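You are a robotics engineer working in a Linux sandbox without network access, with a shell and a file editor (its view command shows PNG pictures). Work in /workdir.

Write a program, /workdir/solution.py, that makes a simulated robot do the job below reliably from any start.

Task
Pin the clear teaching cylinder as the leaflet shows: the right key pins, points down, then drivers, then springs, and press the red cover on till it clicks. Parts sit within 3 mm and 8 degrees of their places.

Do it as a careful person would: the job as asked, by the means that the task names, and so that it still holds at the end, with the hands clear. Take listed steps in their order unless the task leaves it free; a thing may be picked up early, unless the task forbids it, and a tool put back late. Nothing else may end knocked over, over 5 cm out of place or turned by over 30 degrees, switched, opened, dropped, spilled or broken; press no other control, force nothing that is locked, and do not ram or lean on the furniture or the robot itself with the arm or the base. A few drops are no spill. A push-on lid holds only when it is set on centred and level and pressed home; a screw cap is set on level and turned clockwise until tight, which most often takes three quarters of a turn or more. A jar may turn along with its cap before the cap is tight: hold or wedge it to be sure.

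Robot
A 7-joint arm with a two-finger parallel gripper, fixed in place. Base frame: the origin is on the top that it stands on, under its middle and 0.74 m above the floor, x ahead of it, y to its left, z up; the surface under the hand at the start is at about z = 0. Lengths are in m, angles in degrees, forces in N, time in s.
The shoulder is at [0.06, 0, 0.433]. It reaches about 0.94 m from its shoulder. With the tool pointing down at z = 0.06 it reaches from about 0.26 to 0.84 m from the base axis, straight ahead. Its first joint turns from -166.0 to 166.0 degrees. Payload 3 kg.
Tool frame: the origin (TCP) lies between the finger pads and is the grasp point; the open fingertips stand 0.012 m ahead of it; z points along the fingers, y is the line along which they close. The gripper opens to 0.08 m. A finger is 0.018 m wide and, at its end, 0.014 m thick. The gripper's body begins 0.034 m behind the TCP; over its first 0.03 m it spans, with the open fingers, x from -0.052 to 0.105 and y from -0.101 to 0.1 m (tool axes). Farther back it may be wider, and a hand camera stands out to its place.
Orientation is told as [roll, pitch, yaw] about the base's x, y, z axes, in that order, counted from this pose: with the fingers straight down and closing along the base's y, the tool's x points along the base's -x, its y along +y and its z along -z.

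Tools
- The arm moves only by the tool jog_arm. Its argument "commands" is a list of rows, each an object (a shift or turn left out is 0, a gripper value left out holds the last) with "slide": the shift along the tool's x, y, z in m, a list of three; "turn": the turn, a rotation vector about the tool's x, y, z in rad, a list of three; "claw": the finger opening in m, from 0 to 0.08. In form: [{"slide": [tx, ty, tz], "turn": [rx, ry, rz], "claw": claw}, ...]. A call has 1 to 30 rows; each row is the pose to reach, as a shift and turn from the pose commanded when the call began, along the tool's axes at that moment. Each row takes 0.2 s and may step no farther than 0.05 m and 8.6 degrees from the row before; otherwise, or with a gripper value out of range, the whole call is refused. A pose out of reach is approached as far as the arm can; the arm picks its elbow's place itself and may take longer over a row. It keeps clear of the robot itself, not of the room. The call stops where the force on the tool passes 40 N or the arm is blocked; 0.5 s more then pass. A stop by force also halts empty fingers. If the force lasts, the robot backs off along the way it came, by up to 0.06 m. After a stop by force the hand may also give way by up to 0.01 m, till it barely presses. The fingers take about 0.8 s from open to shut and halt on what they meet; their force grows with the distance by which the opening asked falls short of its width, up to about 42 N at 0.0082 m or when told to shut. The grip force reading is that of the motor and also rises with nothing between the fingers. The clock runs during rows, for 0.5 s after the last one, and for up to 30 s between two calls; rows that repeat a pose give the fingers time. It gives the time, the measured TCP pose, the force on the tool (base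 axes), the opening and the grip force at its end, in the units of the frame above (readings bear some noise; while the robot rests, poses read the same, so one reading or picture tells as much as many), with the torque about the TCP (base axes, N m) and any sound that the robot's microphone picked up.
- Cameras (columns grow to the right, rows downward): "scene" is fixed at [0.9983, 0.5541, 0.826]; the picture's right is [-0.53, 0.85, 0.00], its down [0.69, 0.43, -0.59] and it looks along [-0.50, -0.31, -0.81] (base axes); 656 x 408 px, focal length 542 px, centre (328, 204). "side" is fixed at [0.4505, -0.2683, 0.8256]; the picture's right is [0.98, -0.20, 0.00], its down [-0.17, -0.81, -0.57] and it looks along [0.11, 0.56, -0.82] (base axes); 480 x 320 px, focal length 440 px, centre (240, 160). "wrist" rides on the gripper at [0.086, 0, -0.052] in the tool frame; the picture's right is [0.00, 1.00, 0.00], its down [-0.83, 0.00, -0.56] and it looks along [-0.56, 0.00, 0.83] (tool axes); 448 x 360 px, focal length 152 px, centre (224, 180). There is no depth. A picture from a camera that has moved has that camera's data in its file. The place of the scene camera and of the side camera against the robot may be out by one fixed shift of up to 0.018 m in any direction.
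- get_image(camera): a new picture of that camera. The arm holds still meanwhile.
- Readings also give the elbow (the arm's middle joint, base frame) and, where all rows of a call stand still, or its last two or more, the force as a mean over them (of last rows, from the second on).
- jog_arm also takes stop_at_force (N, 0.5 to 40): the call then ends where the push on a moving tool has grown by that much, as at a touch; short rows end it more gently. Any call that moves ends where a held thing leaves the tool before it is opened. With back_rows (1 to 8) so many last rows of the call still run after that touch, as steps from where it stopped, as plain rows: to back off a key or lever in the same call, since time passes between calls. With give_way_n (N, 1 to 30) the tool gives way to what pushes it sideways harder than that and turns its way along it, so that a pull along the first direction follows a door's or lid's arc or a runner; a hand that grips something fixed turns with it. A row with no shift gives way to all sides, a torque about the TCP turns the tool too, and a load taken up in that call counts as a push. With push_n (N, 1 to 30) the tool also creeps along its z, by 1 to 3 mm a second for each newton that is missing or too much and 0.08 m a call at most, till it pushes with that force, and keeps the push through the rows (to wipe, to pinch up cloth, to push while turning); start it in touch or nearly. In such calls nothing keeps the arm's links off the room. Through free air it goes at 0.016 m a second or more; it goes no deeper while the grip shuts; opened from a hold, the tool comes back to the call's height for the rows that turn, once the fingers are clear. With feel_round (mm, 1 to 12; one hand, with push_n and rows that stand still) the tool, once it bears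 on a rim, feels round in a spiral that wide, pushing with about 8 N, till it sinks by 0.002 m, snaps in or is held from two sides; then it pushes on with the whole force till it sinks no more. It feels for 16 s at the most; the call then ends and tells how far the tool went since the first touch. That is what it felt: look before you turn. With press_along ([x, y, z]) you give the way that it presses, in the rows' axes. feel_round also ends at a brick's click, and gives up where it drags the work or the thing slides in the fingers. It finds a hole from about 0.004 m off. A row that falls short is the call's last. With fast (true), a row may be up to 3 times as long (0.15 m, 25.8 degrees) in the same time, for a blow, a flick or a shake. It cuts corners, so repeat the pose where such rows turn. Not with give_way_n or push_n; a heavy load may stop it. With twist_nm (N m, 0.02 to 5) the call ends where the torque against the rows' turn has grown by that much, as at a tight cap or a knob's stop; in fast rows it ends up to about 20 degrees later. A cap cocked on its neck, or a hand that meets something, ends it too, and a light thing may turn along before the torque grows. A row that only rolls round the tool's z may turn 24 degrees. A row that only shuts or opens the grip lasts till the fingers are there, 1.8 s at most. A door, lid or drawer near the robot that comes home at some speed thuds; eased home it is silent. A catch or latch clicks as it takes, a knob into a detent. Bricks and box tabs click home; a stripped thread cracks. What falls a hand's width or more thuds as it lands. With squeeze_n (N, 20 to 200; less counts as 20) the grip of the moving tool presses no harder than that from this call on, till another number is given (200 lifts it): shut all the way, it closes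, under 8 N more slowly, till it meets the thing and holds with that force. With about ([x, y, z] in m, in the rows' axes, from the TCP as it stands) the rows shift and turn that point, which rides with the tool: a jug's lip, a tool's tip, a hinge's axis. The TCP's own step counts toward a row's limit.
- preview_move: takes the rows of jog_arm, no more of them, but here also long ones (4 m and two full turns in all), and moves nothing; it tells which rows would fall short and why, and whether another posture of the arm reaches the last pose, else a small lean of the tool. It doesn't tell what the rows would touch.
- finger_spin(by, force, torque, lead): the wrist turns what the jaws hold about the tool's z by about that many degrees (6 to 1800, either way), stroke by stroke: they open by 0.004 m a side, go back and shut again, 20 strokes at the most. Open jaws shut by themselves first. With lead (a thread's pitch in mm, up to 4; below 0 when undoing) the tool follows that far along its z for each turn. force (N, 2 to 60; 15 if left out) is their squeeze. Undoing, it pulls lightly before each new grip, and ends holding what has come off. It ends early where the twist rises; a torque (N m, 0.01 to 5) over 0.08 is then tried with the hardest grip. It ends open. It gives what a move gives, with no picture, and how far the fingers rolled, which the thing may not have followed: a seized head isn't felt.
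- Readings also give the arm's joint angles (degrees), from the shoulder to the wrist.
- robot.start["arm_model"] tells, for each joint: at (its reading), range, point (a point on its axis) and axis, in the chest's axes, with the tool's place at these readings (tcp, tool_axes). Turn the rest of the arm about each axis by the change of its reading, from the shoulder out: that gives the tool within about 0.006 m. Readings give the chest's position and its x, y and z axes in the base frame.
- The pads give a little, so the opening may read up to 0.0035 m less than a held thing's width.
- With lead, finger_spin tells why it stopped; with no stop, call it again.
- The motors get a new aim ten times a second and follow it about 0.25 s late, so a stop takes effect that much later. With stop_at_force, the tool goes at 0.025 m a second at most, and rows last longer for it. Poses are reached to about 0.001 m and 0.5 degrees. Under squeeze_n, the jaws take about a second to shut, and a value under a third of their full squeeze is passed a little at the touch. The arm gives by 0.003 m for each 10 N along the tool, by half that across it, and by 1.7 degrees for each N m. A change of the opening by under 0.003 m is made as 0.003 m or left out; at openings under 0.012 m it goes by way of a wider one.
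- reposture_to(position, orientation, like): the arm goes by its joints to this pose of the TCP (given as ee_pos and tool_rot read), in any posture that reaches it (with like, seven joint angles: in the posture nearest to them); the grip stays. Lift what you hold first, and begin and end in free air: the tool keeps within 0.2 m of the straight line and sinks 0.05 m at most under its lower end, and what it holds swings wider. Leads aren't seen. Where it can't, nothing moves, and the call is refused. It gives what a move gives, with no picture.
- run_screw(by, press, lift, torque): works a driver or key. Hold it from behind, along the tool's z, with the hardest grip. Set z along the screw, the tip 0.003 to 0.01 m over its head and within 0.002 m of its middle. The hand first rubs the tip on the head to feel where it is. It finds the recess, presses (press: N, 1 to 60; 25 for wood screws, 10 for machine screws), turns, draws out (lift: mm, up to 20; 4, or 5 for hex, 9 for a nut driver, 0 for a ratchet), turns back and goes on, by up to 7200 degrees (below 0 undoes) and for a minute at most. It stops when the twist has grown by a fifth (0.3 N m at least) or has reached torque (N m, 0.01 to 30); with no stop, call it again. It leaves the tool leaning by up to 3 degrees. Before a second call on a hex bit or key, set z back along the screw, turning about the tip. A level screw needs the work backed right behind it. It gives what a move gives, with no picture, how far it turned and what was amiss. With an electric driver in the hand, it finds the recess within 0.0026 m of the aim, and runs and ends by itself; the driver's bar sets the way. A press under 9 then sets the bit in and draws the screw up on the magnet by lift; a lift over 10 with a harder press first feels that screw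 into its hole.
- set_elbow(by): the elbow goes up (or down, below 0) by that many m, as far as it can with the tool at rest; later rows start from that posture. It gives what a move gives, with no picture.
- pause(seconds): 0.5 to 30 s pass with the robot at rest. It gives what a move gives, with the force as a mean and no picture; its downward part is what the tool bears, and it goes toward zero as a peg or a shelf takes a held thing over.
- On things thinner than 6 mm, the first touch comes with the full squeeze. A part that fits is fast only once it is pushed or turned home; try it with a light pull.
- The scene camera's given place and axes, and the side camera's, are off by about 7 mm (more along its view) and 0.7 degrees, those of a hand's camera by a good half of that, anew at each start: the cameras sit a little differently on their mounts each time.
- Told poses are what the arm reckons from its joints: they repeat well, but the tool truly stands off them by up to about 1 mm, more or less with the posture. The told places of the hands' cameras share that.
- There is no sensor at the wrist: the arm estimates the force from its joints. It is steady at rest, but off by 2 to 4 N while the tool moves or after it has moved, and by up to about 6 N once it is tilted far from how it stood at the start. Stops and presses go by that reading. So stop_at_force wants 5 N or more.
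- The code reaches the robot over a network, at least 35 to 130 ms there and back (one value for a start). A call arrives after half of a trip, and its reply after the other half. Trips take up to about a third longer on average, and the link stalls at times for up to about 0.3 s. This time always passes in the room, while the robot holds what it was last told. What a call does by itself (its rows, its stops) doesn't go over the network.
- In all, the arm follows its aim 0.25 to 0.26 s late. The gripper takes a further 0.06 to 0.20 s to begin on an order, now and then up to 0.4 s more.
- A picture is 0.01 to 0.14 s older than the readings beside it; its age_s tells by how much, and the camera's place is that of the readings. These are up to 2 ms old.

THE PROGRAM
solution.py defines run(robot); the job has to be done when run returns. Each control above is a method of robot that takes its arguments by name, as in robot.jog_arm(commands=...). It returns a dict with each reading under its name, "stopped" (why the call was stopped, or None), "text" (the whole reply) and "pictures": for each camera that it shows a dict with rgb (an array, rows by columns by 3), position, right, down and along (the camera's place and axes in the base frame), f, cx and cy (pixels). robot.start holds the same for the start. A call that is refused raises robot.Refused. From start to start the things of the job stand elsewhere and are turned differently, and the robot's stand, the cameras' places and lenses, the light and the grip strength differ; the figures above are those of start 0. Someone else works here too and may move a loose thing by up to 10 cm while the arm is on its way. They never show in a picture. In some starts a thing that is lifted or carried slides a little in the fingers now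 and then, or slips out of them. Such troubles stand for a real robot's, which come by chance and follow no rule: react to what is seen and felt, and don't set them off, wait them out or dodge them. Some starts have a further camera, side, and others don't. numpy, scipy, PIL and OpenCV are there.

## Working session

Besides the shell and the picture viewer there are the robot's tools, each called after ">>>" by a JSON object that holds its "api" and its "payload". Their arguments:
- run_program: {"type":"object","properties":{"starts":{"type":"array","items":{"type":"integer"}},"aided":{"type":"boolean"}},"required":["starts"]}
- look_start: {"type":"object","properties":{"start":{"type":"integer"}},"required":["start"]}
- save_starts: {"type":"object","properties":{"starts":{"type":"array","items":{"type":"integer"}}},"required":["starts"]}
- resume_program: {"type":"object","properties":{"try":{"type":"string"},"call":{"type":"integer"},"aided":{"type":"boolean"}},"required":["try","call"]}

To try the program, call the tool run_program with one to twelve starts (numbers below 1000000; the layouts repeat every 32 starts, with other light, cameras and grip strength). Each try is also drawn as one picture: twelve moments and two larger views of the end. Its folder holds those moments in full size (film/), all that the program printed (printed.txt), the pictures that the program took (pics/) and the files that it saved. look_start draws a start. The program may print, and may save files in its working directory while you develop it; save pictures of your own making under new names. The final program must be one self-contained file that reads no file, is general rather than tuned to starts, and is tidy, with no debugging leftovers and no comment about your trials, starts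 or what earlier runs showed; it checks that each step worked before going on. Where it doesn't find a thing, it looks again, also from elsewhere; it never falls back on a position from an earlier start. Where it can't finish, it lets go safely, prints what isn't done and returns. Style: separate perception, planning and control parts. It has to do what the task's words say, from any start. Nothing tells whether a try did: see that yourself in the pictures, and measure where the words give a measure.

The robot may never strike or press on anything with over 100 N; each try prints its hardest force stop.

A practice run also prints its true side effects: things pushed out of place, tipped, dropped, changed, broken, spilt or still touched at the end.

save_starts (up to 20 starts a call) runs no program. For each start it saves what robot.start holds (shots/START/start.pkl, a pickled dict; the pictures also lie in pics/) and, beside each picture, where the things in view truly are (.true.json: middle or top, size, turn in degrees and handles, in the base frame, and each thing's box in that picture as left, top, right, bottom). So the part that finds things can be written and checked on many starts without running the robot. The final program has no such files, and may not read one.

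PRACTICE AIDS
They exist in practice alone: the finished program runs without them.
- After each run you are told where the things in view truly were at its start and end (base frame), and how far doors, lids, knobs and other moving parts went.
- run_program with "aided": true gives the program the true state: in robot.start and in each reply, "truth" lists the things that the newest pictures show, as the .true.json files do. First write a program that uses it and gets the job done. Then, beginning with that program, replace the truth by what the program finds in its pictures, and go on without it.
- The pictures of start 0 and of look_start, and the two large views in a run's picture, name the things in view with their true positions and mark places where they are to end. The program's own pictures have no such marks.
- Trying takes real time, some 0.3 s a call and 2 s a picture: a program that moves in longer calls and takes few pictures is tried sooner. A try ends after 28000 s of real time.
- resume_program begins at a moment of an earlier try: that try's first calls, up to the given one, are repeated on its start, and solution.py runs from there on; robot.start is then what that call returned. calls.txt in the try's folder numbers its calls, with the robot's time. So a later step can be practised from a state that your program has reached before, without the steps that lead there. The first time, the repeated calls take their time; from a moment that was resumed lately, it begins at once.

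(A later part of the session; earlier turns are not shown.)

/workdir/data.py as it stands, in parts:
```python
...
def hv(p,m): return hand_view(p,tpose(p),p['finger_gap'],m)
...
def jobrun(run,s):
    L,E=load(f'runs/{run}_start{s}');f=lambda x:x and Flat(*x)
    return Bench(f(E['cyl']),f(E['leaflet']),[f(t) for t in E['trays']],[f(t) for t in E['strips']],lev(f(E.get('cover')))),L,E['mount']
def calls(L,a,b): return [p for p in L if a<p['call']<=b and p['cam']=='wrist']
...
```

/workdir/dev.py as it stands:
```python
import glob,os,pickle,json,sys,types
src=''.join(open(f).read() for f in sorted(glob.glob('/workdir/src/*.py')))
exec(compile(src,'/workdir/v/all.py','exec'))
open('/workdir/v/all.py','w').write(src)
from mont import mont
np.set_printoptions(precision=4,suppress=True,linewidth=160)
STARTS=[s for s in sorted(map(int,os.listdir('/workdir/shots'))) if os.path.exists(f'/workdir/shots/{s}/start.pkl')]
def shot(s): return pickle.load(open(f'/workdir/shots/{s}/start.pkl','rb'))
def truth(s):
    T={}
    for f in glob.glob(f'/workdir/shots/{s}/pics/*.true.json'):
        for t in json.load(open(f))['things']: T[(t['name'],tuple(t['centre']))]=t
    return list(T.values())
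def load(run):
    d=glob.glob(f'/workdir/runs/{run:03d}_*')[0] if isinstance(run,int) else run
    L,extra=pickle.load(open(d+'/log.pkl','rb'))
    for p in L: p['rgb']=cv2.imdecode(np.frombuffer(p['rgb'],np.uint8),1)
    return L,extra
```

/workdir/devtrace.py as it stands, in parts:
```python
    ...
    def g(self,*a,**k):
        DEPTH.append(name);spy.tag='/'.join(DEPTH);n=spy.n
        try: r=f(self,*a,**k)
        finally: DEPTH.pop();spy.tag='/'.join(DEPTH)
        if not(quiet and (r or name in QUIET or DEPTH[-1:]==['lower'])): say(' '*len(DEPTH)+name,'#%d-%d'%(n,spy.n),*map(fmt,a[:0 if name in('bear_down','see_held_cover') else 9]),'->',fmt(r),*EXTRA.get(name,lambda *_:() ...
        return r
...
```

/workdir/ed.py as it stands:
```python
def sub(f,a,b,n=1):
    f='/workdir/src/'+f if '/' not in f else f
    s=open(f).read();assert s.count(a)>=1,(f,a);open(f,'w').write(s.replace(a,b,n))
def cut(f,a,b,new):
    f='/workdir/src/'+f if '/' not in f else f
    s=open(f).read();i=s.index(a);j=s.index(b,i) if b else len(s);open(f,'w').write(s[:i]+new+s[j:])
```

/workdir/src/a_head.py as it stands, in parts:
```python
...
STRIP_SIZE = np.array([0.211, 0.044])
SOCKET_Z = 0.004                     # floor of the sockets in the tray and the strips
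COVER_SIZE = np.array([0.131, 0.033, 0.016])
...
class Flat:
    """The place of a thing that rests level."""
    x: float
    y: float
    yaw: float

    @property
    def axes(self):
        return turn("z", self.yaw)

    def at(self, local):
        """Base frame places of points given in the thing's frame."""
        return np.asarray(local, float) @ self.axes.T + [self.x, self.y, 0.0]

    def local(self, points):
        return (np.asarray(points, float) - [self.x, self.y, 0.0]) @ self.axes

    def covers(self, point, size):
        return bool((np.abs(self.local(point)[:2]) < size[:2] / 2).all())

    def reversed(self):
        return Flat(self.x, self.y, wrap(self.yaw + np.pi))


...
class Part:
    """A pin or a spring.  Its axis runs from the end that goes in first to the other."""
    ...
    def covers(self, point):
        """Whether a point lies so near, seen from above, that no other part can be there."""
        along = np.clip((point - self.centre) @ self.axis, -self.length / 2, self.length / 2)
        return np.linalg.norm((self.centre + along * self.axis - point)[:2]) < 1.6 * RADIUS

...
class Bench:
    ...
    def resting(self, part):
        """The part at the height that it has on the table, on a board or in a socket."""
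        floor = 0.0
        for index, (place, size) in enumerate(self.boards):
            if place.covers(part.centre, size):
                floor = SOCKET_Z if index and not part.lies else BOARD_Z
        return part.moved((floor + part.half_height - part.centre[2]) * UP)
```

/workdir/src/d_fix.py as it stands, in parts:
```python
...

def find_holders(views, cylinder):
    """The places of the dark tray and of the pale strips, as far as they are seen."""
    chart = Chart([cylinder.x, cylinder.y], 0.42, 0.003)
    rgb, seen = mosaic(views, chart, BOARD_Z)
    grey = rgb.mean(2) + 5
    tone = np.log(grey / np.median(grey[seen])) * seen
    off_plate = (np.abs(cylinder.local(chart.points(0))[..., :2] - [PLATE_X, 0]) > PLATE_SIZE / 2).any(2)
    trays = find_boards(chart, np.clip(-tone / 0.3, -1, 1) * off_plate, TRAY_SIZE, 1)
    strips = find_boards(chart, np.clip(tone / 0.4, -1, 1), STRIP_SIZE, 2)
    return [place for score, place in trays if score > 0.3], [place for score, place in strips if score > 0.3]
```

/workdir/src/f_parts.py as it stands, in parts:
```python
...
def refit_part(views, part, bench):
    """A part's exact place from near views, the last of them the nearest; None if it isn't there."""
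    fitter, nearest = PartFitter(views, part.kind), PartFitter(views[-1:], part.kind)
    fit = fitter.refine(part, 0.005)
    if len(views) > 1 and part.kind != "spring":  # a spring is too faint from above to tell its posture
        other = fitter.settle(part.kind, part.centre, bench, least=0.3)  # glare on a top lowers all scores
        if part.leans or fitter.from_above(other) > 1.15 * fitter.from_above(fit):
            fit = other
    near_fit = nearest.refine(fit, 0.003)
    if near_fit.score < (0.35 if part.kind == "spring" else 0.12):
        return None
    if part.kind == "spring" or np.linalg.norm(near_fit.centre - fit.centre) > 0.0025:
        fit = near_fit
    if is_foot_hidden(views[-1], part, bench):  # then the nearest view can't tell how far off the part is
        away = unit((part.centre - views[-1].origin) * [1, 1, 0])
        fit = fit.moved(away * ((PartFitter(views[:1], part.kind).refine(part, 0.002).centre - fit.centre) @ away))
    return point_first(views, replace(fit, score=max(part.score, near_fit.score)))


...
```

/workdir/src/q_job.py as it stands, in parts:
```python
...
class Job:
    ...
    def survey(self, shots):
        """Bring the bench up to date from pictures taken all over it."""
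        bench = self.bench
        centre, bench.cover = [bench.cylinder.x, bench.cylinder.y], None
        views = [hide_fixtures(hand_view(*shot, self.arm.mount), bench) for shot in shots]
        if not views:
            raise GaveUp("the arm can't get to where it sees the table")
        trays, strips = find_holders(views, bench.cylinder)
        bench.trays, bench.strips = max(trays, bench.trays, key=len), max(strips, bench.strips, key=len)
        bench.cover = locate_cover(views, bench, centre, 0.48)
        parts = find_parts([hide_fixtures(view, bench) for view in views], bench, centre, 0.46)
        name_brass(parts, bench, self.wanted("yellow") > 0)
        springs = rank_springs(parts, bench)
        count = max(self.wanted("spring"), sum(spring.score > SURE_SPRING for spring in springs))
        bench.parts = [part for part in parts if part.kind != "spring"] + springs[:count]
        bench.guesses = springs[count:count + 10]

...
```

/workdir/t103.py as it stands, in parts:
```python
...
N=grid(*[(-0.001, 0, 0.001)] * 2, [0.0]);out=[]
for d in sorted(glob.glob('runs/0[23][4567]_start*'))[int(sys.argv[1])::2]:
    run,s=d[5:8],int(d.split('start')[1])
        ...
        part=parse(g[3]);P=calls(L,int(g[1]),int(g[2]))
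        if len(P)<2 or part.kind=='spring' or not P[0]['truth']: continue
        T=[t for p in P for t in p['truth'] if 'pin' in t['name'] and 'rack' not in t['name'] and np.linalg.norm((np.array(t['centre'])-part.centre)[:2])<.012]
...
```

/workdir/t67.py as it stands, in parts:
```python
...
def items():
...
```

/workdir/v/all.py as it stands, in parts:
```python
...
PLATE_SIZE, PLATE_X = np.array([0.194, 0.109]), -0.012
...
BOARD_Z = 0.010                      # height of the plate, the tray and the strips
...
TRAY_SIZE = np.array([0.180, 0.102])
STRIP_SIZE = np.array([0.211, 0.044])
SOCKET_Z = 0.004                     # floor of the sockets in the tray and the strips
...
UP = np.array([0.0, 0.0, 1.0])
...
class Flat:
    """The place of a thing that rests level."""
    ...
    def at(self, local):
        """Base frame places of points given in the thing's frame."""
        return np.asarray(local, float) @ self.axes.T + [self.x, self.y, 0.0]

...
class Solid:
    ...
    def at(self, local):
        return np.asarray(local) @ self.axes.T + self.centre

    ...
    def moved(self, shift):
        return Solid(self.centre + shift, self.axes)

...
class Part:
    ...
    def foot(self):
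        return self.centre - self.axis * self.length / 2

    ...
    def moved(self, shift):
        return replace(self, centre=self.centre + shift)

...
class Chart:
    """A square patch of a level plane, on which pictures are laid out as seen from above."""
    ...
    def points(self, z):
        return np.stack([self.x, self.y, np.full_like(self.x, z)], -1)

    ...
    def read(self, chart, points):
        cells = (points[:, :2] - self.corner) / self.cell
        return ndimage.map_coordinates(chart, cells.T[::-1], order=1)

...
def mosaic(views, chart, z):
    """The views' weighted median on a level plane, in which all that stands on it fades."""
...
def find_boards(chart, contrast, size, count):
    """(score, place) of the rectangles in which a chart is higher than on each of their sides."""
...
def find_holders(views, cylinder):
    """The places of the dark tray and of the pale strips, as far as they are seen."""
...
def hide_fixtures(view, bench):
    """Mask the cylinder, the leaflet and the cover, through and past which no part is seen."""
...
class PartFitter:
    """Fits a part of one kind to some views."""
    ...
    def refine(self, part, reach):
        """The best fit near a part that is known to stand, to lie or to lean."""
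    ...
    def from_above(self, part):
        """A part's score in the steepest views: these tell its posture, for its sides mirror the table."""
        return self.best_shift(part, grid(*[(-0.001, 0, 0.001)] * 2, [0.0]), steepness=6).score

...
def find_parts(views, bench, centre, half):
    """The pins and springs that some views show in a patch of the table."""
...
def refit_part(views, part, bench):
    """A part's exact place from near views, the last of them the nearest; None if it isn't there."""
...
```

View /workdir/v/a.png

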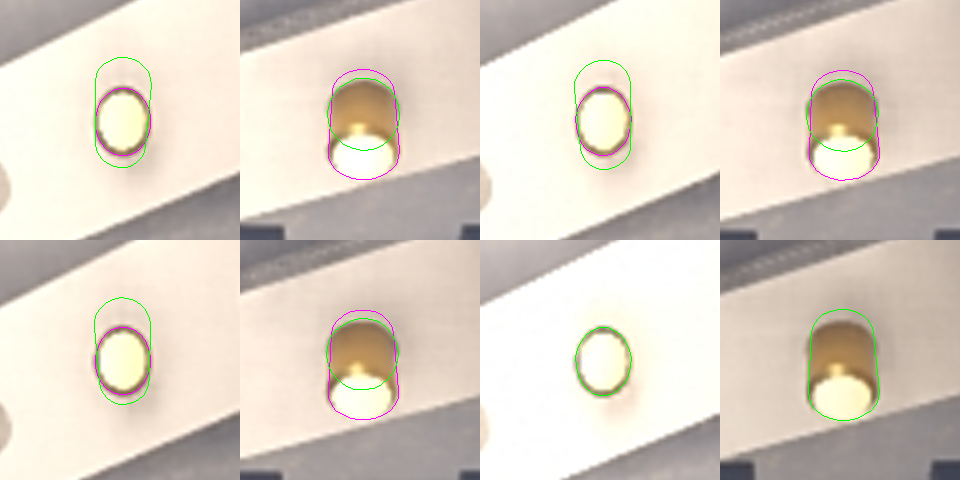

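```bash
cd /workdir && python3 - <<'E'
s=open('t103.py').read()
i=s.index("        if len(P)<2 or");
s=s[:i]+'''        if len(P)<2 or not part.stands or abs(part.foot[2]-SOCKET_Z)>.002 or not P[0]['truth']: continue
        T=[t for p in P for t in p['truth'] if 'pin' in t['name'] and 'rack' not in t['name'] and np.linalg.norm((np.array(t['centre'])-part.centre)[:2])<.012]
        if not T: continue
        V=[hv(p,m) for p in P];f=PartFitter(V,part.kind)
        a=f.refine(part,.005);b=f.refine(a.moved(.006*UP),.007)
        dz=T[0]['centre'][2]-part.centre[2]
        out.append((run,s,int(g[1]),part.kind,dz,a.score,b.score,f.from_above(a),f.from_above(b),np.array(T[0]['centre'])-b.centre))
pickle.dump(out,open(f'v/post{sys.argv[1]}.pkl','wb'))
'''
open('t106.py','w').write(s.replace("0[23][4567]_start","0[123][45679]_start"))
E
(OMP_NUM_THREADS=1 timeout 570 python3 t106.py 0 & OMP_NUM_THREADS=1 timeout 570 python3 t106.py 1; wait) 2>&1 | tail -n 3
cat > t104.py <<'E'
import pickle,numpy as np
O=pickle.load(open('v/post0.pkl','rb'))+pickle.load(open('v/post1.pkl','rb'));print(len(O))
for sp in (0,1):
  A=[o for o in O if (o[3]=='spring')==sp and abs(o[4])<.003]
  print(sp,len(A),np.round(np.percentile([o[6]/o[5] for o in A],[0,10,50,90,99,100]),2),np.round(np.percentile([o[8]/o[7] for o in A],[0,10,50,90,99,100]),2))
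for o in O:
    if abs(o[4])>=.003 or o[6]>o[5]: print(*o[:4],np.round(o[4:9],3),(o[9]*1e3).round(1))
E
python3 t104.py
```

```text
413
0 319 [0.75 0.83 0.9  0.95 1.08 1.16] [0.83 0.95 1.01 1.08 1.27 1.35]
1 84 [0.72 0.78 0.88 0.96 1.   1.05] [0.69 0.86 0.92 0.99 1.02 1.02]
019 11 172 driver [0.    0.559 0.576 0.559 0.576] [ 0.1 -0.6 -6. ]
036 33 98 yellow [0.001 0.51  0.514 0.489 0.543] [-0.4  0.6 -5.5]
036 41 280 spring [0.    0.589 0.617 0.55  0.563] [ 0.7  1.4 -6. ]
037 39 258 driver [0.    0.232 0.252 0.163 0.21 ] [-0.2  0.  -6. ]
037 39 300 driver [0.    0.191 0.221 0.125 0.168] [-0.1 -0.1 -6. ]
037 39 315 driver [0.    0.195 0.225 0.124 0.166] [ 0.2 -0.1 -6. ]
037 39 331 driver [0.    0.192 0.218 0.123 0.159] [-0.1 -0.1 -6. ]
037 39 347 driver [0.    0.251 0.254 0.162 0.191] [ 0.2 -0.3 -6. ]
037 81 267 driver [0.007 0.392 0.463 0.458 0.498] [ 1.1 -0.4  1. ]
037 81 274 driver [0.007 0.382 0.458 0.435 0.48 ] [ 1.1 -0.3  1. ]
016 0 464 yellow [0.008 0.423 0.57  0.52  0.61 ] [0.4 0.8 1.5]
016 0 471 yellow [0.008 0.473 0.602 0.531 0.629] [0.1 0.9 1.5]
025 51 136 blue [0.008 0.465 0.616 0.563 0.661] [-0.7 -0.4  1.5]
025 53 52 red [0.    0.512 0.512 0.536 0.593] [ 0.2  1.5 -6. ]
025 53 70 purple [0.    0.49  0.499 0.567 0.616] [ 0.6  0.3 -6. ]
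036 47 347 spring [-0.004  0.488  0.44   0.452  0.461] [  1.5   0.3 -10. ]
036 47 357 spring [-0.004  0.477  0.464  0.4    0.204] [  7.7  -2.4 -10. ]
036 47 365 spring [-0.004  0.48   0.437  0.472  0.503] [  1.   -0.1 -10. ]
036 47 457 spring [-0.004  0.417  0.426  0.25   0.244] [  9.6  -0.8 -10. ]
036 47 467 spring [-0.004  0.429  0.455  0.4    0.252] [  9.7  -2.4 -10. ]
```

```bash
cd /workdir && python3 - <<'E'
from data import *
B,L,m=jobrun('037',42)
seen={}
for p in L:
    for t in p['truth'] or []:
        if 'rack' in t['name'] or 'cylinder' in t['name']: seen[t['name']]=t
print(seen)
E
grep -n "BOARD_Z" src/*.py | cut -c1-150
```

```text
{}
src/a_head.py:30:BOARD_Z = 0.010                      # height of the plate, the tray and the strips
src/a_head.py:281:                floor = SOCKET_Z if index and not part.lies else BOARD_Z
src/d_fix.py:86:    rgb, seen = mosaic(views, chart, BOARD_Z)
src/e_cover.py:53:        cover = search_cover(views, cover.centre, 0.1, BOARD_Z) or cover
src/f_parts.py:27:    edge = ground + sight * BOARD_Z / sight[2] + RADIUS * unit(sight * [1, 1, 0])
src/f_parts.py:66:    sunk = BOARD_Z - SOCKET_Z if part.stands and abs(part.foot[2] - SOCKET_Z) < 0.002 else 0.0
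src/n_plan.py:11:        boxes.add_block(place, size, BOARD_Z)
src/q_job.py:444:                self.move_cover(may_drag=attempt < 5 and cover.centre[2] < BOARD_Z)
```

```bash
cd /workdir && python3 - <<'E'
from ed import *
sub('a_head.py','BOARD_Z = 0.010                      # height of the plate, the tray and the strips','BOARD_Z = 0.010                      # about the height of the plate, the tray and the strips')
sub('a_head.py','SOCKET_Z = 0.004                     # floor of the sockets in the tray and the strips','SOCKET_Z, RIM_Z = 0.004, 0.012       # floor and rim of the sockets in the tray and the strips')
sub('a_head.py','''    @property
    def half_height''','''    @property
    def is_in_socket(self):
        return self.stands and abs(self.foot[2] - SOCKET_Z) < 0.002

    @property
    def half_height''')
sub('f_parts.py','if part.stands and abs(part.foot[2] - SOCKET_Z) < 0.002 else','if part.is_in_socket else')
sub('f_parts.py','''    near_fit = nearest.refine(fit, 0.003)
''','''    if len(views) > 1 and fit.is_in_socket:  # a part that fell may stand beside one
        beside = fitter.refine(fit.moved((RIM_Z - SOCKET_Z) * UP), 0.008)
        fit = beside if beside.score > fit.score + 0.06 else fit
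    near_fit = nearest.refine(fit, 0.003)
''')
s=open('t106.py').read().replace("a.moved(.006*UP),.007","a.moved(.008*UP),.008");open('t106.py','w').write(s)
s=open('t104.py').read().replace("o[6]>o[5]:","o[6]>o[5]+.01:");open('t104.py','w').write(s)
E
(OMP_NUM_THREADS=1 timeout 570 python3 t106.py 0 & OMP_NUM_THREADS=1 timeout 570 python3 t106.py 1; wait) 2>&1 | tail -n 3; python3 t104.py
```

```text
413
0 319 [0.68 0.75 0.83 0.9  1.   1.03] [0.86 0.93 1.01 1.11 1.28 1.37]
1 84 [0.63 0.71 0.79 0.87 0.91 0.96] [0.35 0.66 0.88 0.96 0.99 1.01]
019 11 172 driver [0.    0.559 0.577 0.559 0.578] [ 0.3 -0.6 -8. ]
037 81 267 driver [0.007 0.392 0.47  0.458 0.508] [ 1.2  0.2 -1. ]
037 81 274 driver [0.007 0.382 0.456 0.435 0.482] [ 1.2  0.3 -1. ]
016 0 464 yellow [0.008 0.423 0.557 0.52  0.614] [ 0.6  1.6 -0.5]
016 0 471 yellow [0.008 0.473 0.572 0.531 0.62 ] [ 0.4  1.2 -0.5]
025 51 136 blue [0.008 0.465 0.676 0.563 0.707] [-0.1 -0.1 -0.5]
036 47 347 spring [-0.004  0.488  0.46   0.452  0.224] [  9.4  -1.1 -12. ]
036 47 357 spring [-0.004  0.477  0.483  0.4    0.217] [  9.6  -2.6 -12. ]
036 47 365 spring [-0.004  0.48   0.468  0.472  0.24 ] [  9.1  -3.1 -12. ]
036 47 457 spring [-0.004  0.417  0.417  0.25   0.235] [ 10.2  -1.  -12. ]
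036 47 467 spring [-0.004  0.429  0.424  0.4    0.238] [ 10.6  -2.7 -12. ]
```

```bash
cd /workdir && python3 - <<'E'
from ed import *
sub('f_parts.py','fit.score + 0.06 else','fit.score + 0.045 else')
E
grep -v "check_cyl\|let_go\|tour\| move #" runs/036_start47/out.txt | sed -n '/#32[0-9]-/,/#48[0-9]-/p' | sed 's/ P([^)]*)//g;s/F([^)]*) S([^)]*)//;s/orange([^)]*)//;s/pink([^)]*)//' | cut -c1-230 | head -n 45
```

```text
 is_in #321-322 spring 2 -> True
fill #303-322 spring 2 -> None
  approach #322-329 opt[spring_-92(562.9 -332.5 17.0 0.40) g28] spring_88(562.9 -332.5 17.0 0.40) -> None
  approach #329-338 pinch[spring_98(460.7 -391.0 7.0 0.41) g42] spring_98(460.7 -391.0 7.0 0.41) -> None
  approach #338-347 opt[spring_-85(518.9 -330.8 17.0 0.33) g28] spring_95(518.9 -330.8 17.0 0.33) -> None
  approach #347-357 opt[spring(620.2 -357.5 16.0 0.33) g28] spring(620.2 -357.5 16.0 0.33) -> None
  approach #357-365 opt[spring(613.5 -354.3 16.0 0.61) g28] spring(613.5 -354.3 16.0 0.61) -> None
  approach #365-373 opt[spring(618.1 -354.2 16.0 0.61) g28] spring(618.1 -354.2 16.0 0.61) -> opt[spring(615.6 -353.4 16.0 0.61) g28] err [ 3.7  0.6 -4. ] pin sp
  take #373-375 opt[spring(615.6 -353.4 16.0 0.61) g28] -> spring_-180^-90(-0.3 0.0 9.6 0.61)
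 fetch #322-376 spring 3 -> spring_-180^-90(-0.3 0.0 9.6 0.61)
  lower #380-381 -> False [1.0, 0.0, 2.5] 
  bear_down #381-382 -> False [0.6, 0.7, 2.3] it sank and bears again, or is held from two sides
 insert #376-384 spring_-180^-90(-0.3 0.0 9.6 0.61) 3 -> True
 is_in #384-385 spring 3 -> True
fill #322-385 spring 3 -> None
  approach #385-392 opt[spring(665.8 -197.1 16.0 0.29) g28] spring(665.8 -197.1 16.0 0.29) -> None
  approach #392-403 pinch[spring_2(435.7 -262.9 17.0 0.29) g42] spring_2(435.7 -262.9 17.0 0.29) -> None
  approach #403-414 opt[spring_-80(498.3 -379.4 17.0 0.28) g28] spring_100(498.3 -379.4 17.0 0.28) -> None
  approach #414-426 pinch[spring_131^45(429.4 -334.8 15.2 0.26) g40] spring_131^45(429.4 -334.8 15.2 0.26) -> None
  approach #426-437 opt[spring_-98(540.3 -391.6 17.0 0.26) g28] spring_82(540.3 -391.6 17.0 0.26) -> None
  approach #437-449 pinch[spring_2(520.3 -267.9 17.0 0.25) g42] spring_2(520.3 -267.9 17.0 0.25) -> None
  approach #449-457 pinch[spring_178(479.3 -267.4 17.0 0.25) g40] spring_178(479.3 -267.4 17.0 0.25) -> None
  approach #457-467 opt[spring(626.4 -315.9 16.0 0.24) g28] spring(626.4 -315.9 16.0 0.24) -> None
  approach #467-475 opt[spring(620.4 -314.7 16.0 0.62) g28] spring(620.4 -314.7 16.0 0.62) -> opt[spring(620.8 -313.9 16.0 0.62) g28] err [ 4.3 -0.1 -4. ] pin sp
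  take #475-477 opt[spring(620.8 -313.9 16.0 0.62) g28] -> spring_-0^-90(-0.1 -0.0 10.3 0.62)
 fetch #385-478 spring 4 -> spring_-0^-90(-0.1 -0.0 10.3 0.62)
  lower #482-483 -> False [0.6, 0.2, 0.6] 
```

```bash
cd /workdir && python3 - <<'E'
from ed import *
sub('a_head.py','''        floor = 0.0
        for index, (place, size) in enumerate(self.boards):
            if place.covers(part.centre, size):
''','''        floor, border = 0.0, 0.009 if part.stands else 0.0  # what seems to stand on an edge is behind it
        for index, (place, size) in enumerate(self.boards):
            if place.covers(part.centre, size - 2 * border):
''')
E
cat > t107.py <<'E'
from data import *
B,L,m=jobrun('036',47)
W=[p for p in L if p['cam']=='wrist']
V=[hide_fixtures(hv(p,m),B) for p in W[:15]]
print([(t['centre']) for t in truth(15) if 'spring' in t['name'] and 'cover' not in t['name'] and 'rack' not in t['name']],[ (s.x,s.y,np.degrees(s.yaw)) for s in B.strips])
for p in find_parts(V,B,[B.cylinder.x,B.cylinder.y],.46):
    if p.kind=='spring' and p.score>.3: print(p.centre,p.axis,p.score)
for a,b,c in ((347,357,[620.2,-357.5]),(357,365,[613.5,-354.3]),(365,373,[618.1,-354.2]),(457,467,[626.4,-315.9]),(467,475,[620.4,-314.7])):
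    P=calls(L,a,b);part=B.resting(Part('spring',np.r_[c,16]/1e3));r=refit_part([hv(p,m) for p in P],part,B)
    T=[t['centre'] for p in P for t in p['truth'] if 'pin spring' in t['name'] and np.linalg.norm((np.array(t['centre'])-part.centre)[:2])<.015]
    print(part.centre,min((s.local(part.centre) for s in B.strips),key=lambda l:abs(l[1])),r and r.centre,r and r.score,T[0])
E
python3 t107.py
```

```text
[[0.737, -0.334, 0.012], [0.619, -0.355, 0.012], [0.625, -0.315, 0.012], [0.665, -0.238, 0.016], [0.593, -0.104, 0.012]] [(np.float64(0.6659576195843939), np.float64(-0.27939486590160084), np.float64(90.00104451788319)), (np.float64(0.2995413534346505), np.float64(-0.2416549173205826), np.float64(77.87242975585653))]
[ 0.7378 -0.3332  0.012 ] [0. 0. 1.] 0.6455992338410219
[ 0.5942 -0.1049  0.012 ] [0. 0. 1.] 0.6759844559620619
[ 0.6197 -0.3532  0.016 ] [0. 0. 1.] 0.35963785386945024
[ 0.6657 -0.2383  0.016 ] [0. 0. 1.] 0.6138486790001794
[ 0.6269 -0.3142  0.016 ] [0. 0. 1.] 0.3395109445424695
[ 0.4371 -0.2626  0.017 ] [ 0.9997 -0.0262  0.    ] 0.30889755512873013
[ 0.4578 -0.3903  0.007 ] [0. 1. 0.] 0.3646184236576157
[ 0.6645 -0.3632  0.016 ] [0. 0. 1.] 0.3053032646279056
[ 0.6649 -0.3212  0.016 ] [0. 0. 1.] 0.30374871730861747
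[ 0.6651 -0.1962  0.016 ] [0. 0. 1.] 0.33916971844047983
[ 0.6202 -0.3575  0.016 ] [-0.0781  0.0458  0.016 ] [ 0.6133 -0.3542  0.016 ] 0.6138977686564128 [0.619, -0.355, 0.012]
[ 0.6135 -0.3543  0.016 ] [-0.0749  0.0525  0.016 ] [ 0.6179 -0.3542  0.016 ] 0.5590640758645946 [0.619, -0.355, 0.012]
[ 0.6181 -0.3542  0.016 ] [-0.0748  0.0479  0.016 ] [ 0.6146 -0.3533  0.016 ] 0.5829669689310009 [0.619, -0.355, 0.012]
[ 0.6264 -0.3159  0.016 ] [-0.0365  0.0396  0.016 ] [ 0.6204 -0.3147  0.016 ] 0.6146137873331706 [0.625, -0.315, 0.012]
[ 0.6204 -0.3147  0.016 ] [-0.0353  0.0456  0.016 ] [ 0.6208 -0.3139  0.016 ] 0.6181920807937096 [0.625, -0.315, 0.012]
```

```bash
cd /workdir && cat > t108.py <<'E'
from data import *
B,L,m=jobrun('036',47)
W=[p for p in L if p['cam']=='wrist']
V=[hide_fixtures(hv(p,m),B) for p in W[:15]]
ch=Chart([B.cylinder.x,B.cylinder.y],.3,.001);rgb=np.clip(mosaic(V,ch,.012)[0],0,255).astype(np.uint8).copy()
tr,st=find_holders(V,B.cylinder)
for pl,sz,c in [(p,s,(255,0,255)) for p,s in B.boards]+[(t,TRAY_SIZE,(0,255,0)) for t in tr]:
    q=pl.at(np.array([(-1,-1,0),(1,-1,0),(1,1,0),(-1,1,0)])*np.r_[sz/2,0]);cv2.polylines(rgb,[((q[:,:2]-ch.corner)/.001).round().astype(np.int32)],True,c)
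cv2.imwrite('v/a.png',rgb[::-1,:,::-1]);print(B.trays,tr)
E
python3 t108.py
```

```text
[Flat(x=np.float64(0.5531935223373525), y=np.float64(-0.3513507971657285), yaw=np.float64(3.1344564772918786))] [Flat(x=np.float64(0.5019710686895951), y=np.float64(-0.350894382369506), yaw=np.float64(-2.020697658625116e-05))]
```

View /workdir/v/a.png

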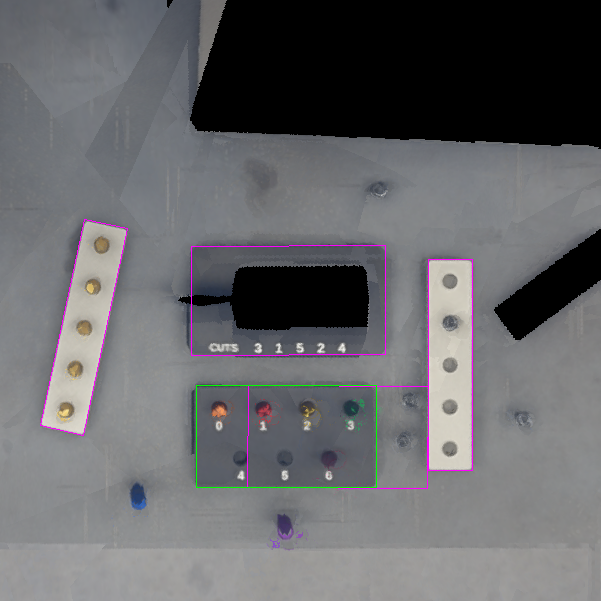

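```bash
cd /workdir && cat > t109.py <<'E'
from data import *
import re
out=[]
for d in sorted(glob.glob('runs/0[123][4567]_start*'))[int(sys.argv[1])::2]:
    run,s=d[5:8],int(d.split('start')[1])
    if int(run)<17: continue
    try: B,L,m=jobrun(run,s)
    except Exception: continue
    B.cover=None
    red=[t['centre'] for p in L[:15] for t in p['truth'] or [] if t['name']=='red key pin']
    n=0
    for l in open(d+'/out.txt'):
        g=re.match(r'\s*tour #(\d+)-(\d+) ',l)
        if not g or n>4: continue
        P=calls(L,0 if n==0 else int(g[1]),int(g[2]));n+=1
        if len(P)<3: continue
        V=[hide_fixtures(hv(p,m),B) for p in P]
        chart=Chart([B.cylinder.x,B.cylinder.y],.42,.003);rgb,seen=mosaic(V,chart,BOARD_Z)
        out.append((run,s,n,B.cylinder.x,B.cylinder.y,B.cylinder.yaw,rgb.astype(np.float16),seen,red[:1]))
pickle.dump(out,open(f'v/mos{sys.argv[1]}.pkl','wb'))
E
(OMP_NUM_THREADS=1 timeout 570 python3 t109.py 0 & OMP_NUM_THREADS=1 timeout 570 python3 t109.py 1; wait) 2>&1 | tail -n 3
cat > t110.py <<'E'
from data import *
O=pickle.load(open('v/mos0.pkl','rb'))+pickle.load(open('v/mos1.pkl','rb'));print(len(O))
R={}
for run,s,n,x,y,yaw,rgb,seen,red in O:
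    cyl=Flat(x,y,yaw);chart=Chart([x,y],.42,.003);rgb=rgb.astype(np.float32)
    grey=rgb.mean(2)+5;tone=np.log(grey/np.median(grey[seen]))*seen
    off=(np.abs(cyl.local(chart.points(0))[...,:2]-[PLATE_X,0])>PLATE_SIZE/2).any(2)
    res=[]
    for low in (-1,-.3):
        sc,pl=find_boards(chart,np.clip(-tone/.3,low,1)*off,TRAY_SIZE,1)[0];res.append((sc,cyl.local([pl.x,pl.y,0])[:2]))
    st=find_boards(chart,np.clip(tone/.4,-1,1),STRIP_SIZE,2)
    R.setdefault((run,s),[]).append((n,res,sorted([(round(cyl.local([p.x,p.y,0])[0],3),round(sc,2)) for sc,p in st])))
for k,v in R.items():
    ref=np.median([r[1][1][1] for r in v],0);rs=np.median([[a for a,_ in r[2]] for r in v],0)
    for n,res,st in v:
        bad=[np.linalg.norm(p-ref)>.008 or np.linalg.norm(p-[0,-.135])>.035 for _,p in res];sb=np.abs(np.array([a for a,_ in st])-rs).max()>.008
        if any(bad) or min(r[0] for r in res)<.4 or sb: print(k,n,[(round(sc,2),(p*1e3).round().tolist()) for sc,p in res],bad,[(float(a),b) for a,b in st] if sb else '')
print(np.percentile([r[1][1][0] for v in R.values() for r in v],[0,5,50]))
E
timeout 500 python3 t110.py
```

```text
64
('017', 5) 1 [(0.51, [-25.0, -119.0]), (0.52, [-25.0, -119.0])] [np.True_, np.True_] 
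('017', 5) 2 [(0.23, [58.0, -112.0]), (0.21, [-401.0, 117.0])] [np.True_, np.True_] 
('017', 5) 3 [(0.41, [-24.0, -105.0]), (0.38, [-25.0, -105.0])] [np.True_, np.True_] 
('024', 4) 2 [(0.37, [41.0, -137.0]), (0.3, [40.0, -136.0])] [np.True_, np.True_] 
('024', 4) 4 [(0.37, [39.0, -135.0]), (0.35, [-10.0, -135.0])] [np.True_, np.False_] 
('025', 50) 1 [(0.64, [-16.0, -135.0]), (0.64, [-16.0, -135.0])] [np.True_, np.True_] 
('025', 50) 2 [(0.41, [38.0, -137.0]), (0.33, [38.0, -137.0])] [np.True_, np.True_] 
('036', 47) 1 [(0.47, [-14.0, -136.0]), (0.47, [-14.0, -136.0])] [np.True_, np.True_] 
('036', 47) 2 [(0.41, [37.0, -136.0]), (0.33, [37.0, -137.0])] [np.True_, np.True_] 
('037', 37) 1 [(0.51, [-30.0, -121.0]), (0.51, [-30.0, -121.0])] [np.True_, np.True_] 
('037', 37) 2 [(0.25, [-21.0, -104.0]), (0.25, [-495.0, 29.0])] [np.True_, np.True_] 
('037', 82) 2 [(0.38, [37.0, -137.0]), (0.33, [-17.0, -137.0])] [np.True_, np.False_] 
('017', 2) 2 [(0.39, [37.0, -138.0]), (0.33, [37.0, -139.0])] [np.True_, np.True_] 
('017', 3) 2 [(0.4, [50.0, -128.0]), (0.36, [-16.0, -131.0])] [np.True_, np.False_] 
('025', 51) 2 [(0.3, [-14.0, -132.0]), (0.3, [-14.0, -132.0])] [np.False_, np.False_] 
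('025', 51) 4 [(0.28, [-92.0, -131.0]), (0.27, [-22.0, -131.0])] [np.True_, np.False_] 
('025', 53) 1 [(0.67, [-41.0, -165.0]), (0.67, [-41.0, -165.0])] [np.True_, np.True_] 
('036', 33) 2 [(0.29, [76.0, -135.0]), (0.22, [31.0, -145.0])] [np.True_, np.True_] 
('036', 33) 3 [(0.39, [-15.0, -136.0]), (0.4, [-15.0, -136.0])] [np.False_, np.False_] 
('036', 49) 1 [(0.57, [-35.0, -123.0]), (0.57, [-35.0, -123.0])] [np.True_, np.True_] 
('036', 49) 2 [(0.33, [37.0, -124.0]), (0.3, [-36.0, -124.0])] [np.True_, np.True_] 
('036', 49) 3 [(0.46, [-33.0, -123.0]), (0.46, [-33.0, -123.0])] [np.True_, np.True_] 
('037', 34) 2 [(0.32, [36.0, -137.0]), (0.27, [35.0, -137.0])] [np.True_, np.True_] 
('037', 34) 4 [(0.31, [-19.0, -136.0]), (0.31, [-19.0, -136.0])] [np.False_, np.False_] 
('037', 34) 5 [(0.38, [-19.0, -136.0]), (0.38, [-19.0, -136.0])] [np.False_, np.False_] 
('037', 44) 1 [(0.65, [0.0, -120.0]), (0.65, [0.0, -120.0])] [np.True_, np.True_] 
('037', 44) 2 [(0.39, [41.0, -104.0]), (0.33, [42.0, -104.0])] [np.True_, np.True_] 
('037', 81) 1 [(0.59, [-35.0, -122.0]), (0.6, [-35.0, -122.0])] [np.True_, np.True_] 
('037', 81) 2 [(0.39, [-37.0, -121.0]), (0.39, [-37.0, -121.0])] [np.True_, np.True_] 
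('037', 81) 3 [(0.52, [-32.0, -121.0]), (0.52, [-32.0, -121.0])] [np.True_, np.True_] 
[0.211  0.266  0.5078]
```

```bash
cd /workdir && python3 - <<'E'
from ed import *
cut('d_fix.py','def find_holders',None,'''def find_holders(views, bench):
    """The places of the dark tray and of the pale strips.  Known places give way only to plain sight."""
    def updated(known, found):
        places = [place for score, place in found if score > (0.45 if known else 0.3)]
        return places if len(places) >= len(known) else known

    cylinder = bench.cylinder
    chart = Chart([cylinder.x, cylinder.y], 0.42, 0.003)
    rgb, seen = mosaic(views, chart, BOARD_Z)
    grey = rgb.mean(2) + 5
    tone = np.log(grey / np.median(grey[seen])) * seen
    off_plate = (np.abs(cylinder.local(chart.points(0))[..., :2] - [PLATE_X, 0]) > PLATE_SIZE / 2).any(2)
    trays = find_boards(chart, np.clip(-tone / 0.3, -0.3, 1) * off_plate, TRAY_SIZE, 1)
    strips = find_boards(chart, np.clip(tone / 0.4, -1, 1), STRIP_SIZE, 2)
    return updated(bench.trays, trays), updated(bench.strips, strips)


''')
sub('q_job.py','''        trays, strips = find_holders(views, bench.cylinder)
        bench.trays, bench.strips = max(trays, bench.trays, key=len), max(strips, bench.strips, key=len)
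''','''        bench.trays, bench.strips = find_holders(views, bench)
''')
sub('a_head.py','''        floor, border = 0.0, 0.009 if part.stands else 0.0  # what seems to stand on an edge is behind it
        for index, (place, size) in enumerate(self.boards):
            if place.covers(part.centre, size - 2 * border):
''','''        floor = 0.0
        for index, (place, size) in enumerate(self.boards):
            if place.covers(part.centre, size):
''')
s=open('t110.py').read()
s=s[:s.index('for k,v in R.items()')]+'''print(sorted(round(v[0][1][1][0],2) for v in R.values()))
print(sorted(min(b for a,b in v[0][2]) for v in R.values()))
print([(k,(v[0][1][1][1]*1e3).round().tolist()) for k,v in R.items()])'''
open('t110.py','w').write(s.replace("    cyl=Flat(x,y,yaw)","    if n>1: continue\n    cyl=Flat(x,y,yaw)"))
E
timeout 500 python3 t110.py | sed 's/np.float64//g'; tail -c 200 src/d_fix.py | od -c | tail -n 3
```

```text
64
[0.47, 0.47, 0.48, 0.49, 0.5, 0.5, 0.51, 0.52, 0.52, 0.52, 0.53, 0.53, 0.53, 0.54, 0.55, 0.57, 0.57, 0.58, 0.58, 0.59, 0.59, 0.59, 0.59, 0.6, 0.63, 0.63, 0.64, 0.65, 0.67, 0.68, 0.69, 0.7, 0.7, 0.72]
[0.84, 0.91, 0.93, 0.94, 0.94, 0.96, 0.96, 0.97, 0.97, 0.97, 0.98, 0.98, 0.98, 0.98, 0.99, 0.99, 1.0, 1.0, 1.0, 1.01, 1.01, 1.01, 1.01, 1.02, 1.03, 1.03, 1.04, 1.05, 1.05, 1.05, 1.05, 1.06, 1.06, 1.08]
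[(('017', 20), [-13.0, -133.0]), (('017', 5), [-25.0, -119.0]), (('017', 9), [-14.0, -136.0]), (('024', 11), [16.0, -125.0]), (('024', 4), [-10.0, -135.0]), (('025', 48), [5.0, -122.0]), (('025', 50), [-16.0, -135.0]), (('025', 52), [-13.0, -133.0]), (('025', 70), [-11.0, -124.0]), (('027', 51), [-21.0, -130.0]), (('036', 35), [-11.0, -128.0]), (('036', 47), [-14.0, -136.0]), (('036', 51), [-28.0, -132.0]), (('036', 77), [-7.0, -133.0]), (('037', 37), [-30.0, -121.0]), (('037', 42), [-3.0, -135.0]), (('037', 46), [11.0, -125.0]), (('037', 82), [-15.0, -136.0]), (('017', 2), [-15.0, -136.0]), (('017', 3), [-9.0, -128.0]), (('017', 7), [-31.0, -129.0]), (('024', 1), [-14.0, -135.0]), (('024', 12), [0.0, -120.0]), (('025', 32), [-16.0, -135.0]), (('025', 51), [-21.0, -130.0]), (('025', 53), [-41.0, -165.0]), (('036', 33), [-15.0, -136.0]), (('036', 41), [-19.0, -136.0]), (('036', 49), [-35.0, -123.0]), (('036', 75), [16.0, -125.0]), (('037', 34), [-17.0, -134.0]), (('037', 39), [-32.0, -129.0]), (('037', 44), [0.0, -120.0]), (('037', 81), [-35.0, -122.0])]
0000260   b   e   n   c   h   .   s   t   r   i   p   s   ,       s   t
0000300   r   i   p   s   )  \n  \n  \n
0000310
```

```bash
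cd /workdir && python3 - <<'E'
import re,glob,numpy as np
E=[];H=[]
for d in sorted(glob.glob('runs/03[67]_start*')):
    for l in open(d+'/out.txt'):
        g=re.search(r'approach #(\d+).*-> (opt|pinch)\[(\S+)\(.*err \[([^\]]*)\]',l)
        if g:
            e=np.array(g[4].split(),float);E.append(np.hypot(*e[:2]))
            if np.abs(e).max()>2: print(d[5:],g[1],g[2],g[3],e)
        g=re.search(r'is_in #(\d+)-(\d+) (.*) -> (\w+)',l)
        if g and (g[4]=='False' or int(g[2])-int(g[1])>1): print(d[5:],l.strip()[:60])
        if re.search(r' take #.*None$',l) or re.search(r' (travel|hover) .*False',l): print(d[5:],l.strip()[:110])
print(len(E),np.percentile(E,[50,90,99]))
E
grep -h -o "HARD.*" runs/03[67]*/spy.txt | sort | uniq -c | sort -rn | head -n 8
```

```text
036_start35 93 opt yellow [-2.1  0.2  0.8]
036_start47 365 opt spring [ 3.7  0.6 -4. ]
036_start47 467 opt spring [ 4.3 -0.1 -4. ]
036_start49 115 opt yellow [-2.6  1.2  0.8]
036_start49 291 opt spring [ 2.5 -0.7  0.3]
036_start49 318 opt spring [-8.7  0.9  2.3]
036_start49 394 opt spring [-6.2 -0.   2.9]
036_start49 485 opt spring [-6.3  0.4  1.7]
036_start77 is_in #256-260 spring 0 -> True
037_start34 is_in #390-394 spring 4 -> False
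037_start34 travel #459-460 P(221.6 514.0 180.0|91 -0 -0) -> False
037_start37 311 pinch spring_51 [-65.7 -38.9   2.9]
037_start37 take #318-319 pinch[spring_51(459.2 301.0 17.0 0.50) P(465.2 296.2 26.8|-39 47 0) g40] -> None
037_start39 102 pinch yellow_-52^51 [-4.1 -1.4 -4.6]
037_start44 59 opt red [-2.4  0.1  0.3]
037_start44 95 opt yellow [-2.6 -0.4  0.8]
037_start46 94 opt yellow [-2.2 -1.   0.8]
037_start81 71 opt red [-2.4 -0.3  0.3]
037_start81 111 opt yellow [-2.1 -0.1  0.8]
037_start81 travel #195-196 P(331.5 494.2 180.0|135 -7 0) -> False
037_start81 274 opt driver [-5.7  0.9  7. ]
037_start81 is_in #289-293 driver 4 -> False
037_start81 is_in #322-326 driver 4 -> False
251 [0.80622577 1.92353841 6.25634282]
     10 HARD stops so far: 1, the hardest at 40 N
      7 HARD stops so far: 2, the hardest at 40 N
      1 HARD stops so far: 5, the hardest at 51 N
      1 HARD stops so far: 4, the hardest at 51 N
      1 HARD stops so far: 3, the hardest at 51 N
      1 HARD stops so far: 2, the hardest at 45 N
```

```bash
cd /workdir && f() { grep -v "check_cyl\|let_go\|tour\| move #" runs/$1/out.txt | sed -n "/#$2-/,/#$3-/p" | sed 's/F([^)]*) S([^)]*)//;s/orange([^)]*)//;s/pink([^)]*)//' | cut -c1-250 | head -n $4; }; f 036_start49 318 520 42; echo; f 037_start37 311 376 12; grep -c HARD runs/03[67]*/spy.txt | tr '\n' ' '; grep HARD runs/036_start49/spy.txt | cut -c1-250
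```

```text
  approach #318-326 opt[spring(250.4 417.8 12.0 0.67) P(249.7 417.1 23.9|45 -15 0) g28] spring(250.4 417.8 12.0 0.67) -> opt[spring(250.8 419.0 12.0 0.68) P(250.1 418.3 23.9|45 -15 0) g28] err [-8.7  0.9  2.3] pin sp
  take #326-328 opt[spring(250.8 419.0 12.0 0.68) P(250.1 418.3 23.9|45 -15 0) g28] -> spring_-180^-75(1.7 -0.0 11.3 0.68)
 fetch #310-329 spring 4 -> spring_-180^-75(1.7 -0.0 11.3 0.68)
  lower #334-335 P(303.6 463.0 143.4|135 -15 0) -> False P(304.0 463.5 152.0|135 -15 -0) [0.4, -0.7, -0.7] 
  bear_down #335-336 -> True P(304.5 462.7 151.6|135 -15 -0) [2.1, -0.1, 3.7] None
  lower #339-340 P(303.4 463.1 143.4|135 -15 0) -> False P(303.7 463.3 151.4|135 -15 0) [-0.6, -0.5, -0.5] 
  bear_down #340-341 -> True P(299.6 467.1 151.0|134 -15 0) [-2.8, -1.8, 7.5] None
  lower #344-345 P(303.4 463.4 143.4|135 -15 0) -> False P(303.8 463.0 151.2|135 -15 0) [0.3, 0.7, -0.9] 
  bear_down #345-346 -> False P(298.6 468.6 142.8|134 -15 0) [-0.5, -0.5, -1.4] it sank and bears again, or is held from two sides
  lower #349-350 P(303.6 463.4 143.4|135 -15 0) -> False P(303.6 463.7 151.1|135 -15 -0) [-1.0, -0.5, -0.6] 
  bear_down #350-351 -> False P(298.9 467.9 142.8|135 -15 0) [-0.6, 0.2, 0.4] it sank and bears again, or is held from two sides
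 insert #329-352 spring_-180^-75(1.7 -0.0 11.3 0.68) 4 -> False
 survey #386-386 [10] -> None  1 2  spring(246.2 415.1 12.0 0.51)
 all_on_table #386-386 spring -> True
  approach #386-394 opt[spring(246.2 415.1 12.0 0.51) P(245.5 414.4 23.9|45 -15 0) g28] spring(246.2 415.1 12.0 0.51) -> None
  approach #394-402 opt[spring(250.0 418.9 12.0 0.71) P(248.6 417.9 28.7|37 -25 0) g28] spring(250.0 418.9 12.0 0.71) -> opt[spring(250.4 418.1 12.0 0.71) P(249.1 417.1 28.7|37 -25 0) g28] err [-6.2 -0.   2.9] pin sp
  take #402-404 opt[spring(250.4 418.1 12.0 0.71) P(249.1 417.1 28.7|37 -25 0) g28] -> spring_-180^-65(6.0 -0.0 16.3 0.71)
 fetch #386-405 spring 4 -> spring_-180^-65(6.0 -0.0 16.3 0.71)
  lower #411-412 P(303.7 463.2 160.3|135 -25 0) -> False P(278.0 448.0 144.1|140 -25 2) [-1.3, 0.1, -1.2] 
  lower #412-413 P(303.7 463.2 144.2|135 -25 0) -> False P(278.4 448.4 144.0|139 -25 2) [-0.4, 0.0, -0.8] 
  bear_down #413-414 -> False P(277.5 450.8 143.9|139 -25 2) [-0.3, -1.4, -1.3] the force on the tool passed its limit at 40 N (the readings are from 
  lower #417-418 P(303.9 462.8 144.2|135 -25 0) -> False P(304.2 462.6 148.5|135 -25 0) [-0.8, 1.2, -1.0] 
  bear_down #418-419 -> True P(309.5 459.3 148.9|135 -25 -0) [0.7, 1.4, 3.5] None
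  lower #422-423 P(304.0 463.0 144.2|135 -25 0) -> False P(303.7 462.9 148.7|134 -25 -0) [0.0, -0.2, -0.6] 
  bear_down #423-424 -> True P(310.8 464.6 148.7|134 -25 -0) [-3.4, 0.6, 3.7] None
  lower #427-428 P(304.1 463.0 144.2|135 -25 0) -> False P(304.0 462.9 148.6|135 -25 -0) [1.3, -1.2, -1.4] 
  bear_down #428-429 -> True P(309.0 464.5 148.8|135 -25 -0) [-2.0, 2.4, 3.7] None
 insert #405-430 spring_-180^-65(6.0 -0.0 16.3 0.71) 4 -> False
 survey #476-476 [10] -> None  1 2   spring(245.2 414.3 12.0 0.55)
 all_on_table #476-476 spring -> True
  approach #476-485 opt[spring(245.2 414.3 12.0 0.55) P(244.5 413.6 27.9|45 -15 0) g28] spring(245.2 414.3 12.0 0.55) -> None
  approach #485-493 opt[spring(250.2 418.5 12.0 0.70) P(249.4 417.8 23.9|45 -15 0) g28] spring(250.2 418.5 12.0 0.70) -> opt[spring(249.4 417.9 12.0 0.70) P(248.6 417.2 23.9|45 -15 0) g28] err [-6.3  0.4  1.7] pin sp
  take #493-495 opt[spring(249.4 417.9 12.0 0.70) P(248.6 417.2 23.9|45 -15 0) g28] -> spring_-180^-75(2.8 -0.0 12.3 0.70)
 fetch #476-496 spring 4 -> spring_-180^-75(2.8 -0.0 12.3 0.70)
  lower #502-503 P(303.4 463.7 143.4|135 -15 0) -> False P(303.8 463.7 153.3|135 -15 0) [0.9, -0.5, -0.5] 
  bear_down #503-504 -> False P(300.5 467.1 142.7|134 -15 0) [0.0, 0.8, -0.2] it sank and bears again, or is held from two sides
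 insert #496-506 spring_-180^-75(2.8 -0.0 12.3 0.70) 4 -> True
 is_in #506-507 spring 4 -> True
fill #310-507 spring 4 -> None
   approach_cover #507-510 P(45.1 407.4 16.0|78 0 0) 0.0480 -> P(43.7 408.0 15.7|78 0 0) S(43.7 408.0 7.7|0.0 -0.0 77.9) true [0.043, 0.407, 0.008] yaw -102.0 tilt 0 z [0.0, 0.016]
  take_cover #507-513 opt[None P(45.1 407.4 16.0|78 0 0) g48] -> S(-0.3 -0.0 7.9|-179.9 0.1 179.7)
   see_held_cover #516-516 -> S(-0.1 0.0 8.1|-179.9 0.1 179.7)  on cyl S(0.4 -54.9 172.4|0.1 0.2 179.9) S(293.4 532.6 172.4|0.1 0.2 44.8) true [0.293, 0.532, 0.172] yaw -135.0 tilt 0 z [0.164, 0.181]

  approach #311-318 pinch[spring_46(459.6 299.1 17.0 0.30) P(465.2 293.8 26.8|-44 47 0) g40] spring_46(459.6 299.1 17.0 0.30) -> pinch[spring_51(459.2 301.0 17.0 0.50) P(465.2 296.2 26.8|-39 47 0) g40] err [-65.7 -38.9   2.9] green 
   lower #318-319 P(465.2 296.2 26.8|-39 47 0) -> False P(466.4 295.1 59.1|-39 47 0) [3.2, -1.8, -0.5] 
  take #318-319 pinch[spring_51(459.2 301.0 17.0 0.50) P(465.2 296.2 26.8|-39 47 0) g40] -> None
 fetch #311-319 spring 4 -> None
  lower #323-324 P(465.2 296.2 26.8|-39 47 0) -> False P(465.5 295.7 61.3|-39 47 -0) [3.2, -1.1, 0.3] 
 survey #357-357 [10] -> None  1 2   spring(520.6 626.4 12.0 0.63)
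  approach #357-365 opt[spring(520.6 626.4 12.0 0.63) P(520.9 626.0 23.0|135 -7 0) g28] spring(520.6 626.4 12.0 0.63) -> opt[spring(519.5 627.3 12.0 0.76) P(519.9 627.0 23.0|135 -7 0) g28] err [-2.   0.1  0.2] pin sp
  take #365-367 opt[spring(519.5 627.3 12.0 0.76) P(519.9 627.0 23.0|135 -7 0) g28] -> spring_180^-83(0.7 0.0 12.0 0.76)
 fetch #357-368 spring 4 -> spring_180^-83(0.7 0.0 12.0 0.76)
  lower #371-372 P(509.8 417.6 142.5|135 -7 0) -> False P(509.6 416.9 152.0|135 -7 0) [1.5, 2.5, -0.2] 
  bear_down #372-373 -> False P(508.5 418.0 141.5|135 -7 0) [2.5, 1.0, 0.7] it sank and bears again, or is held from two sides
 insert #368-375 spring_180^-83(0.7 0.0 12.0 0.76) 4 -> True
runs/036_start33/spy.txt:2 runs/036_start35/spy.txt:2 runs/036_start41/spy.txt:2 runs/036_start47/spy.txt:0 runs/036_start49/spy.txt:5 runs/036_start51/spy.txt:0 runs/036_start75/spy.txt:2 runs/036_start77/spy.txt:0 runs/037_start34/spy.txt:0 runs/037_start37/spy.txt:2 runs/037_start39/spy.txt:0 runs/037_start42/spy.txt:2 runs/037_start44/spy.txt:2 runs/037_start46/spy.txt:0 runs/037_start81/spy.txt:1 runs/037_start82/spy.txt:1 407 rep fill/insert/travel 742.9 [0.2782, 0.4488, 0.1458] [8.0, -23.8, 135.2] [-0.4, 0.2, -1.7] 0.0136 [-5.5, 50.9, 56.2, 132.1, -36.3, 30.0, -61.1] {'position': [0.2701479207254725, 0.4422239040452994, 0.1278106564998637], 'orientation': [11.1917464
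408 rep fill/insert/travel 744.0 [0.277, 0.4499, 0.1458] [8.3, -23.6, 136.2] [-0.8, 0.7, -1.4] 0.0136 [-1.9, 47.2, 53.8, 132.3, -28.5, 28.7, -66.9] {'position': [0.2690998553242831, 0.4293983209609013, 0.11106985773503125], 'orientation': [14.7204703
409 rep fill/insert/travel 745.2 [0.2774, 0.4489, 0.1457] [5.3, -23.7, 138.0] [0.1, -0.6, 0.5] 0.0136 [3.0, 41.9, 49.7, 134.6, -18.6, 23.2, -75.4] {'position': [0.2859425526933744, 0.4363337151570534, 0.12918835477808963], 'orientation': [10.66173981
410 rep fill/insert/travel 746.7 [0.2771, 0.4474, 0.1439] [2.1, -25.0, 139.9] [-1.1, -0.6, -2.1] 0.0136 [9.3, 37.0, 45.2, 137.0, -1.3, 18.0, -90.4] {'position': [0.3034980327364633, 0.46249694754230763, 0.1791986713538306], 'orientation': [0.19872422
414 jog fill/insert/bear_down 752.3 [0.2775, 0.4508, 0.1439] [1.5, -24.9, 138.9] [-0.3, -1.4, -1.3] 0.0136 [9.8, 37.1, 45.0, 137.0, -1.3, 16.6, -89.3] {'push_n': 6, 'feel_round': 4} the tool went since the first touch: [-0.0005, 0.0022, 0.0] stopped 
```

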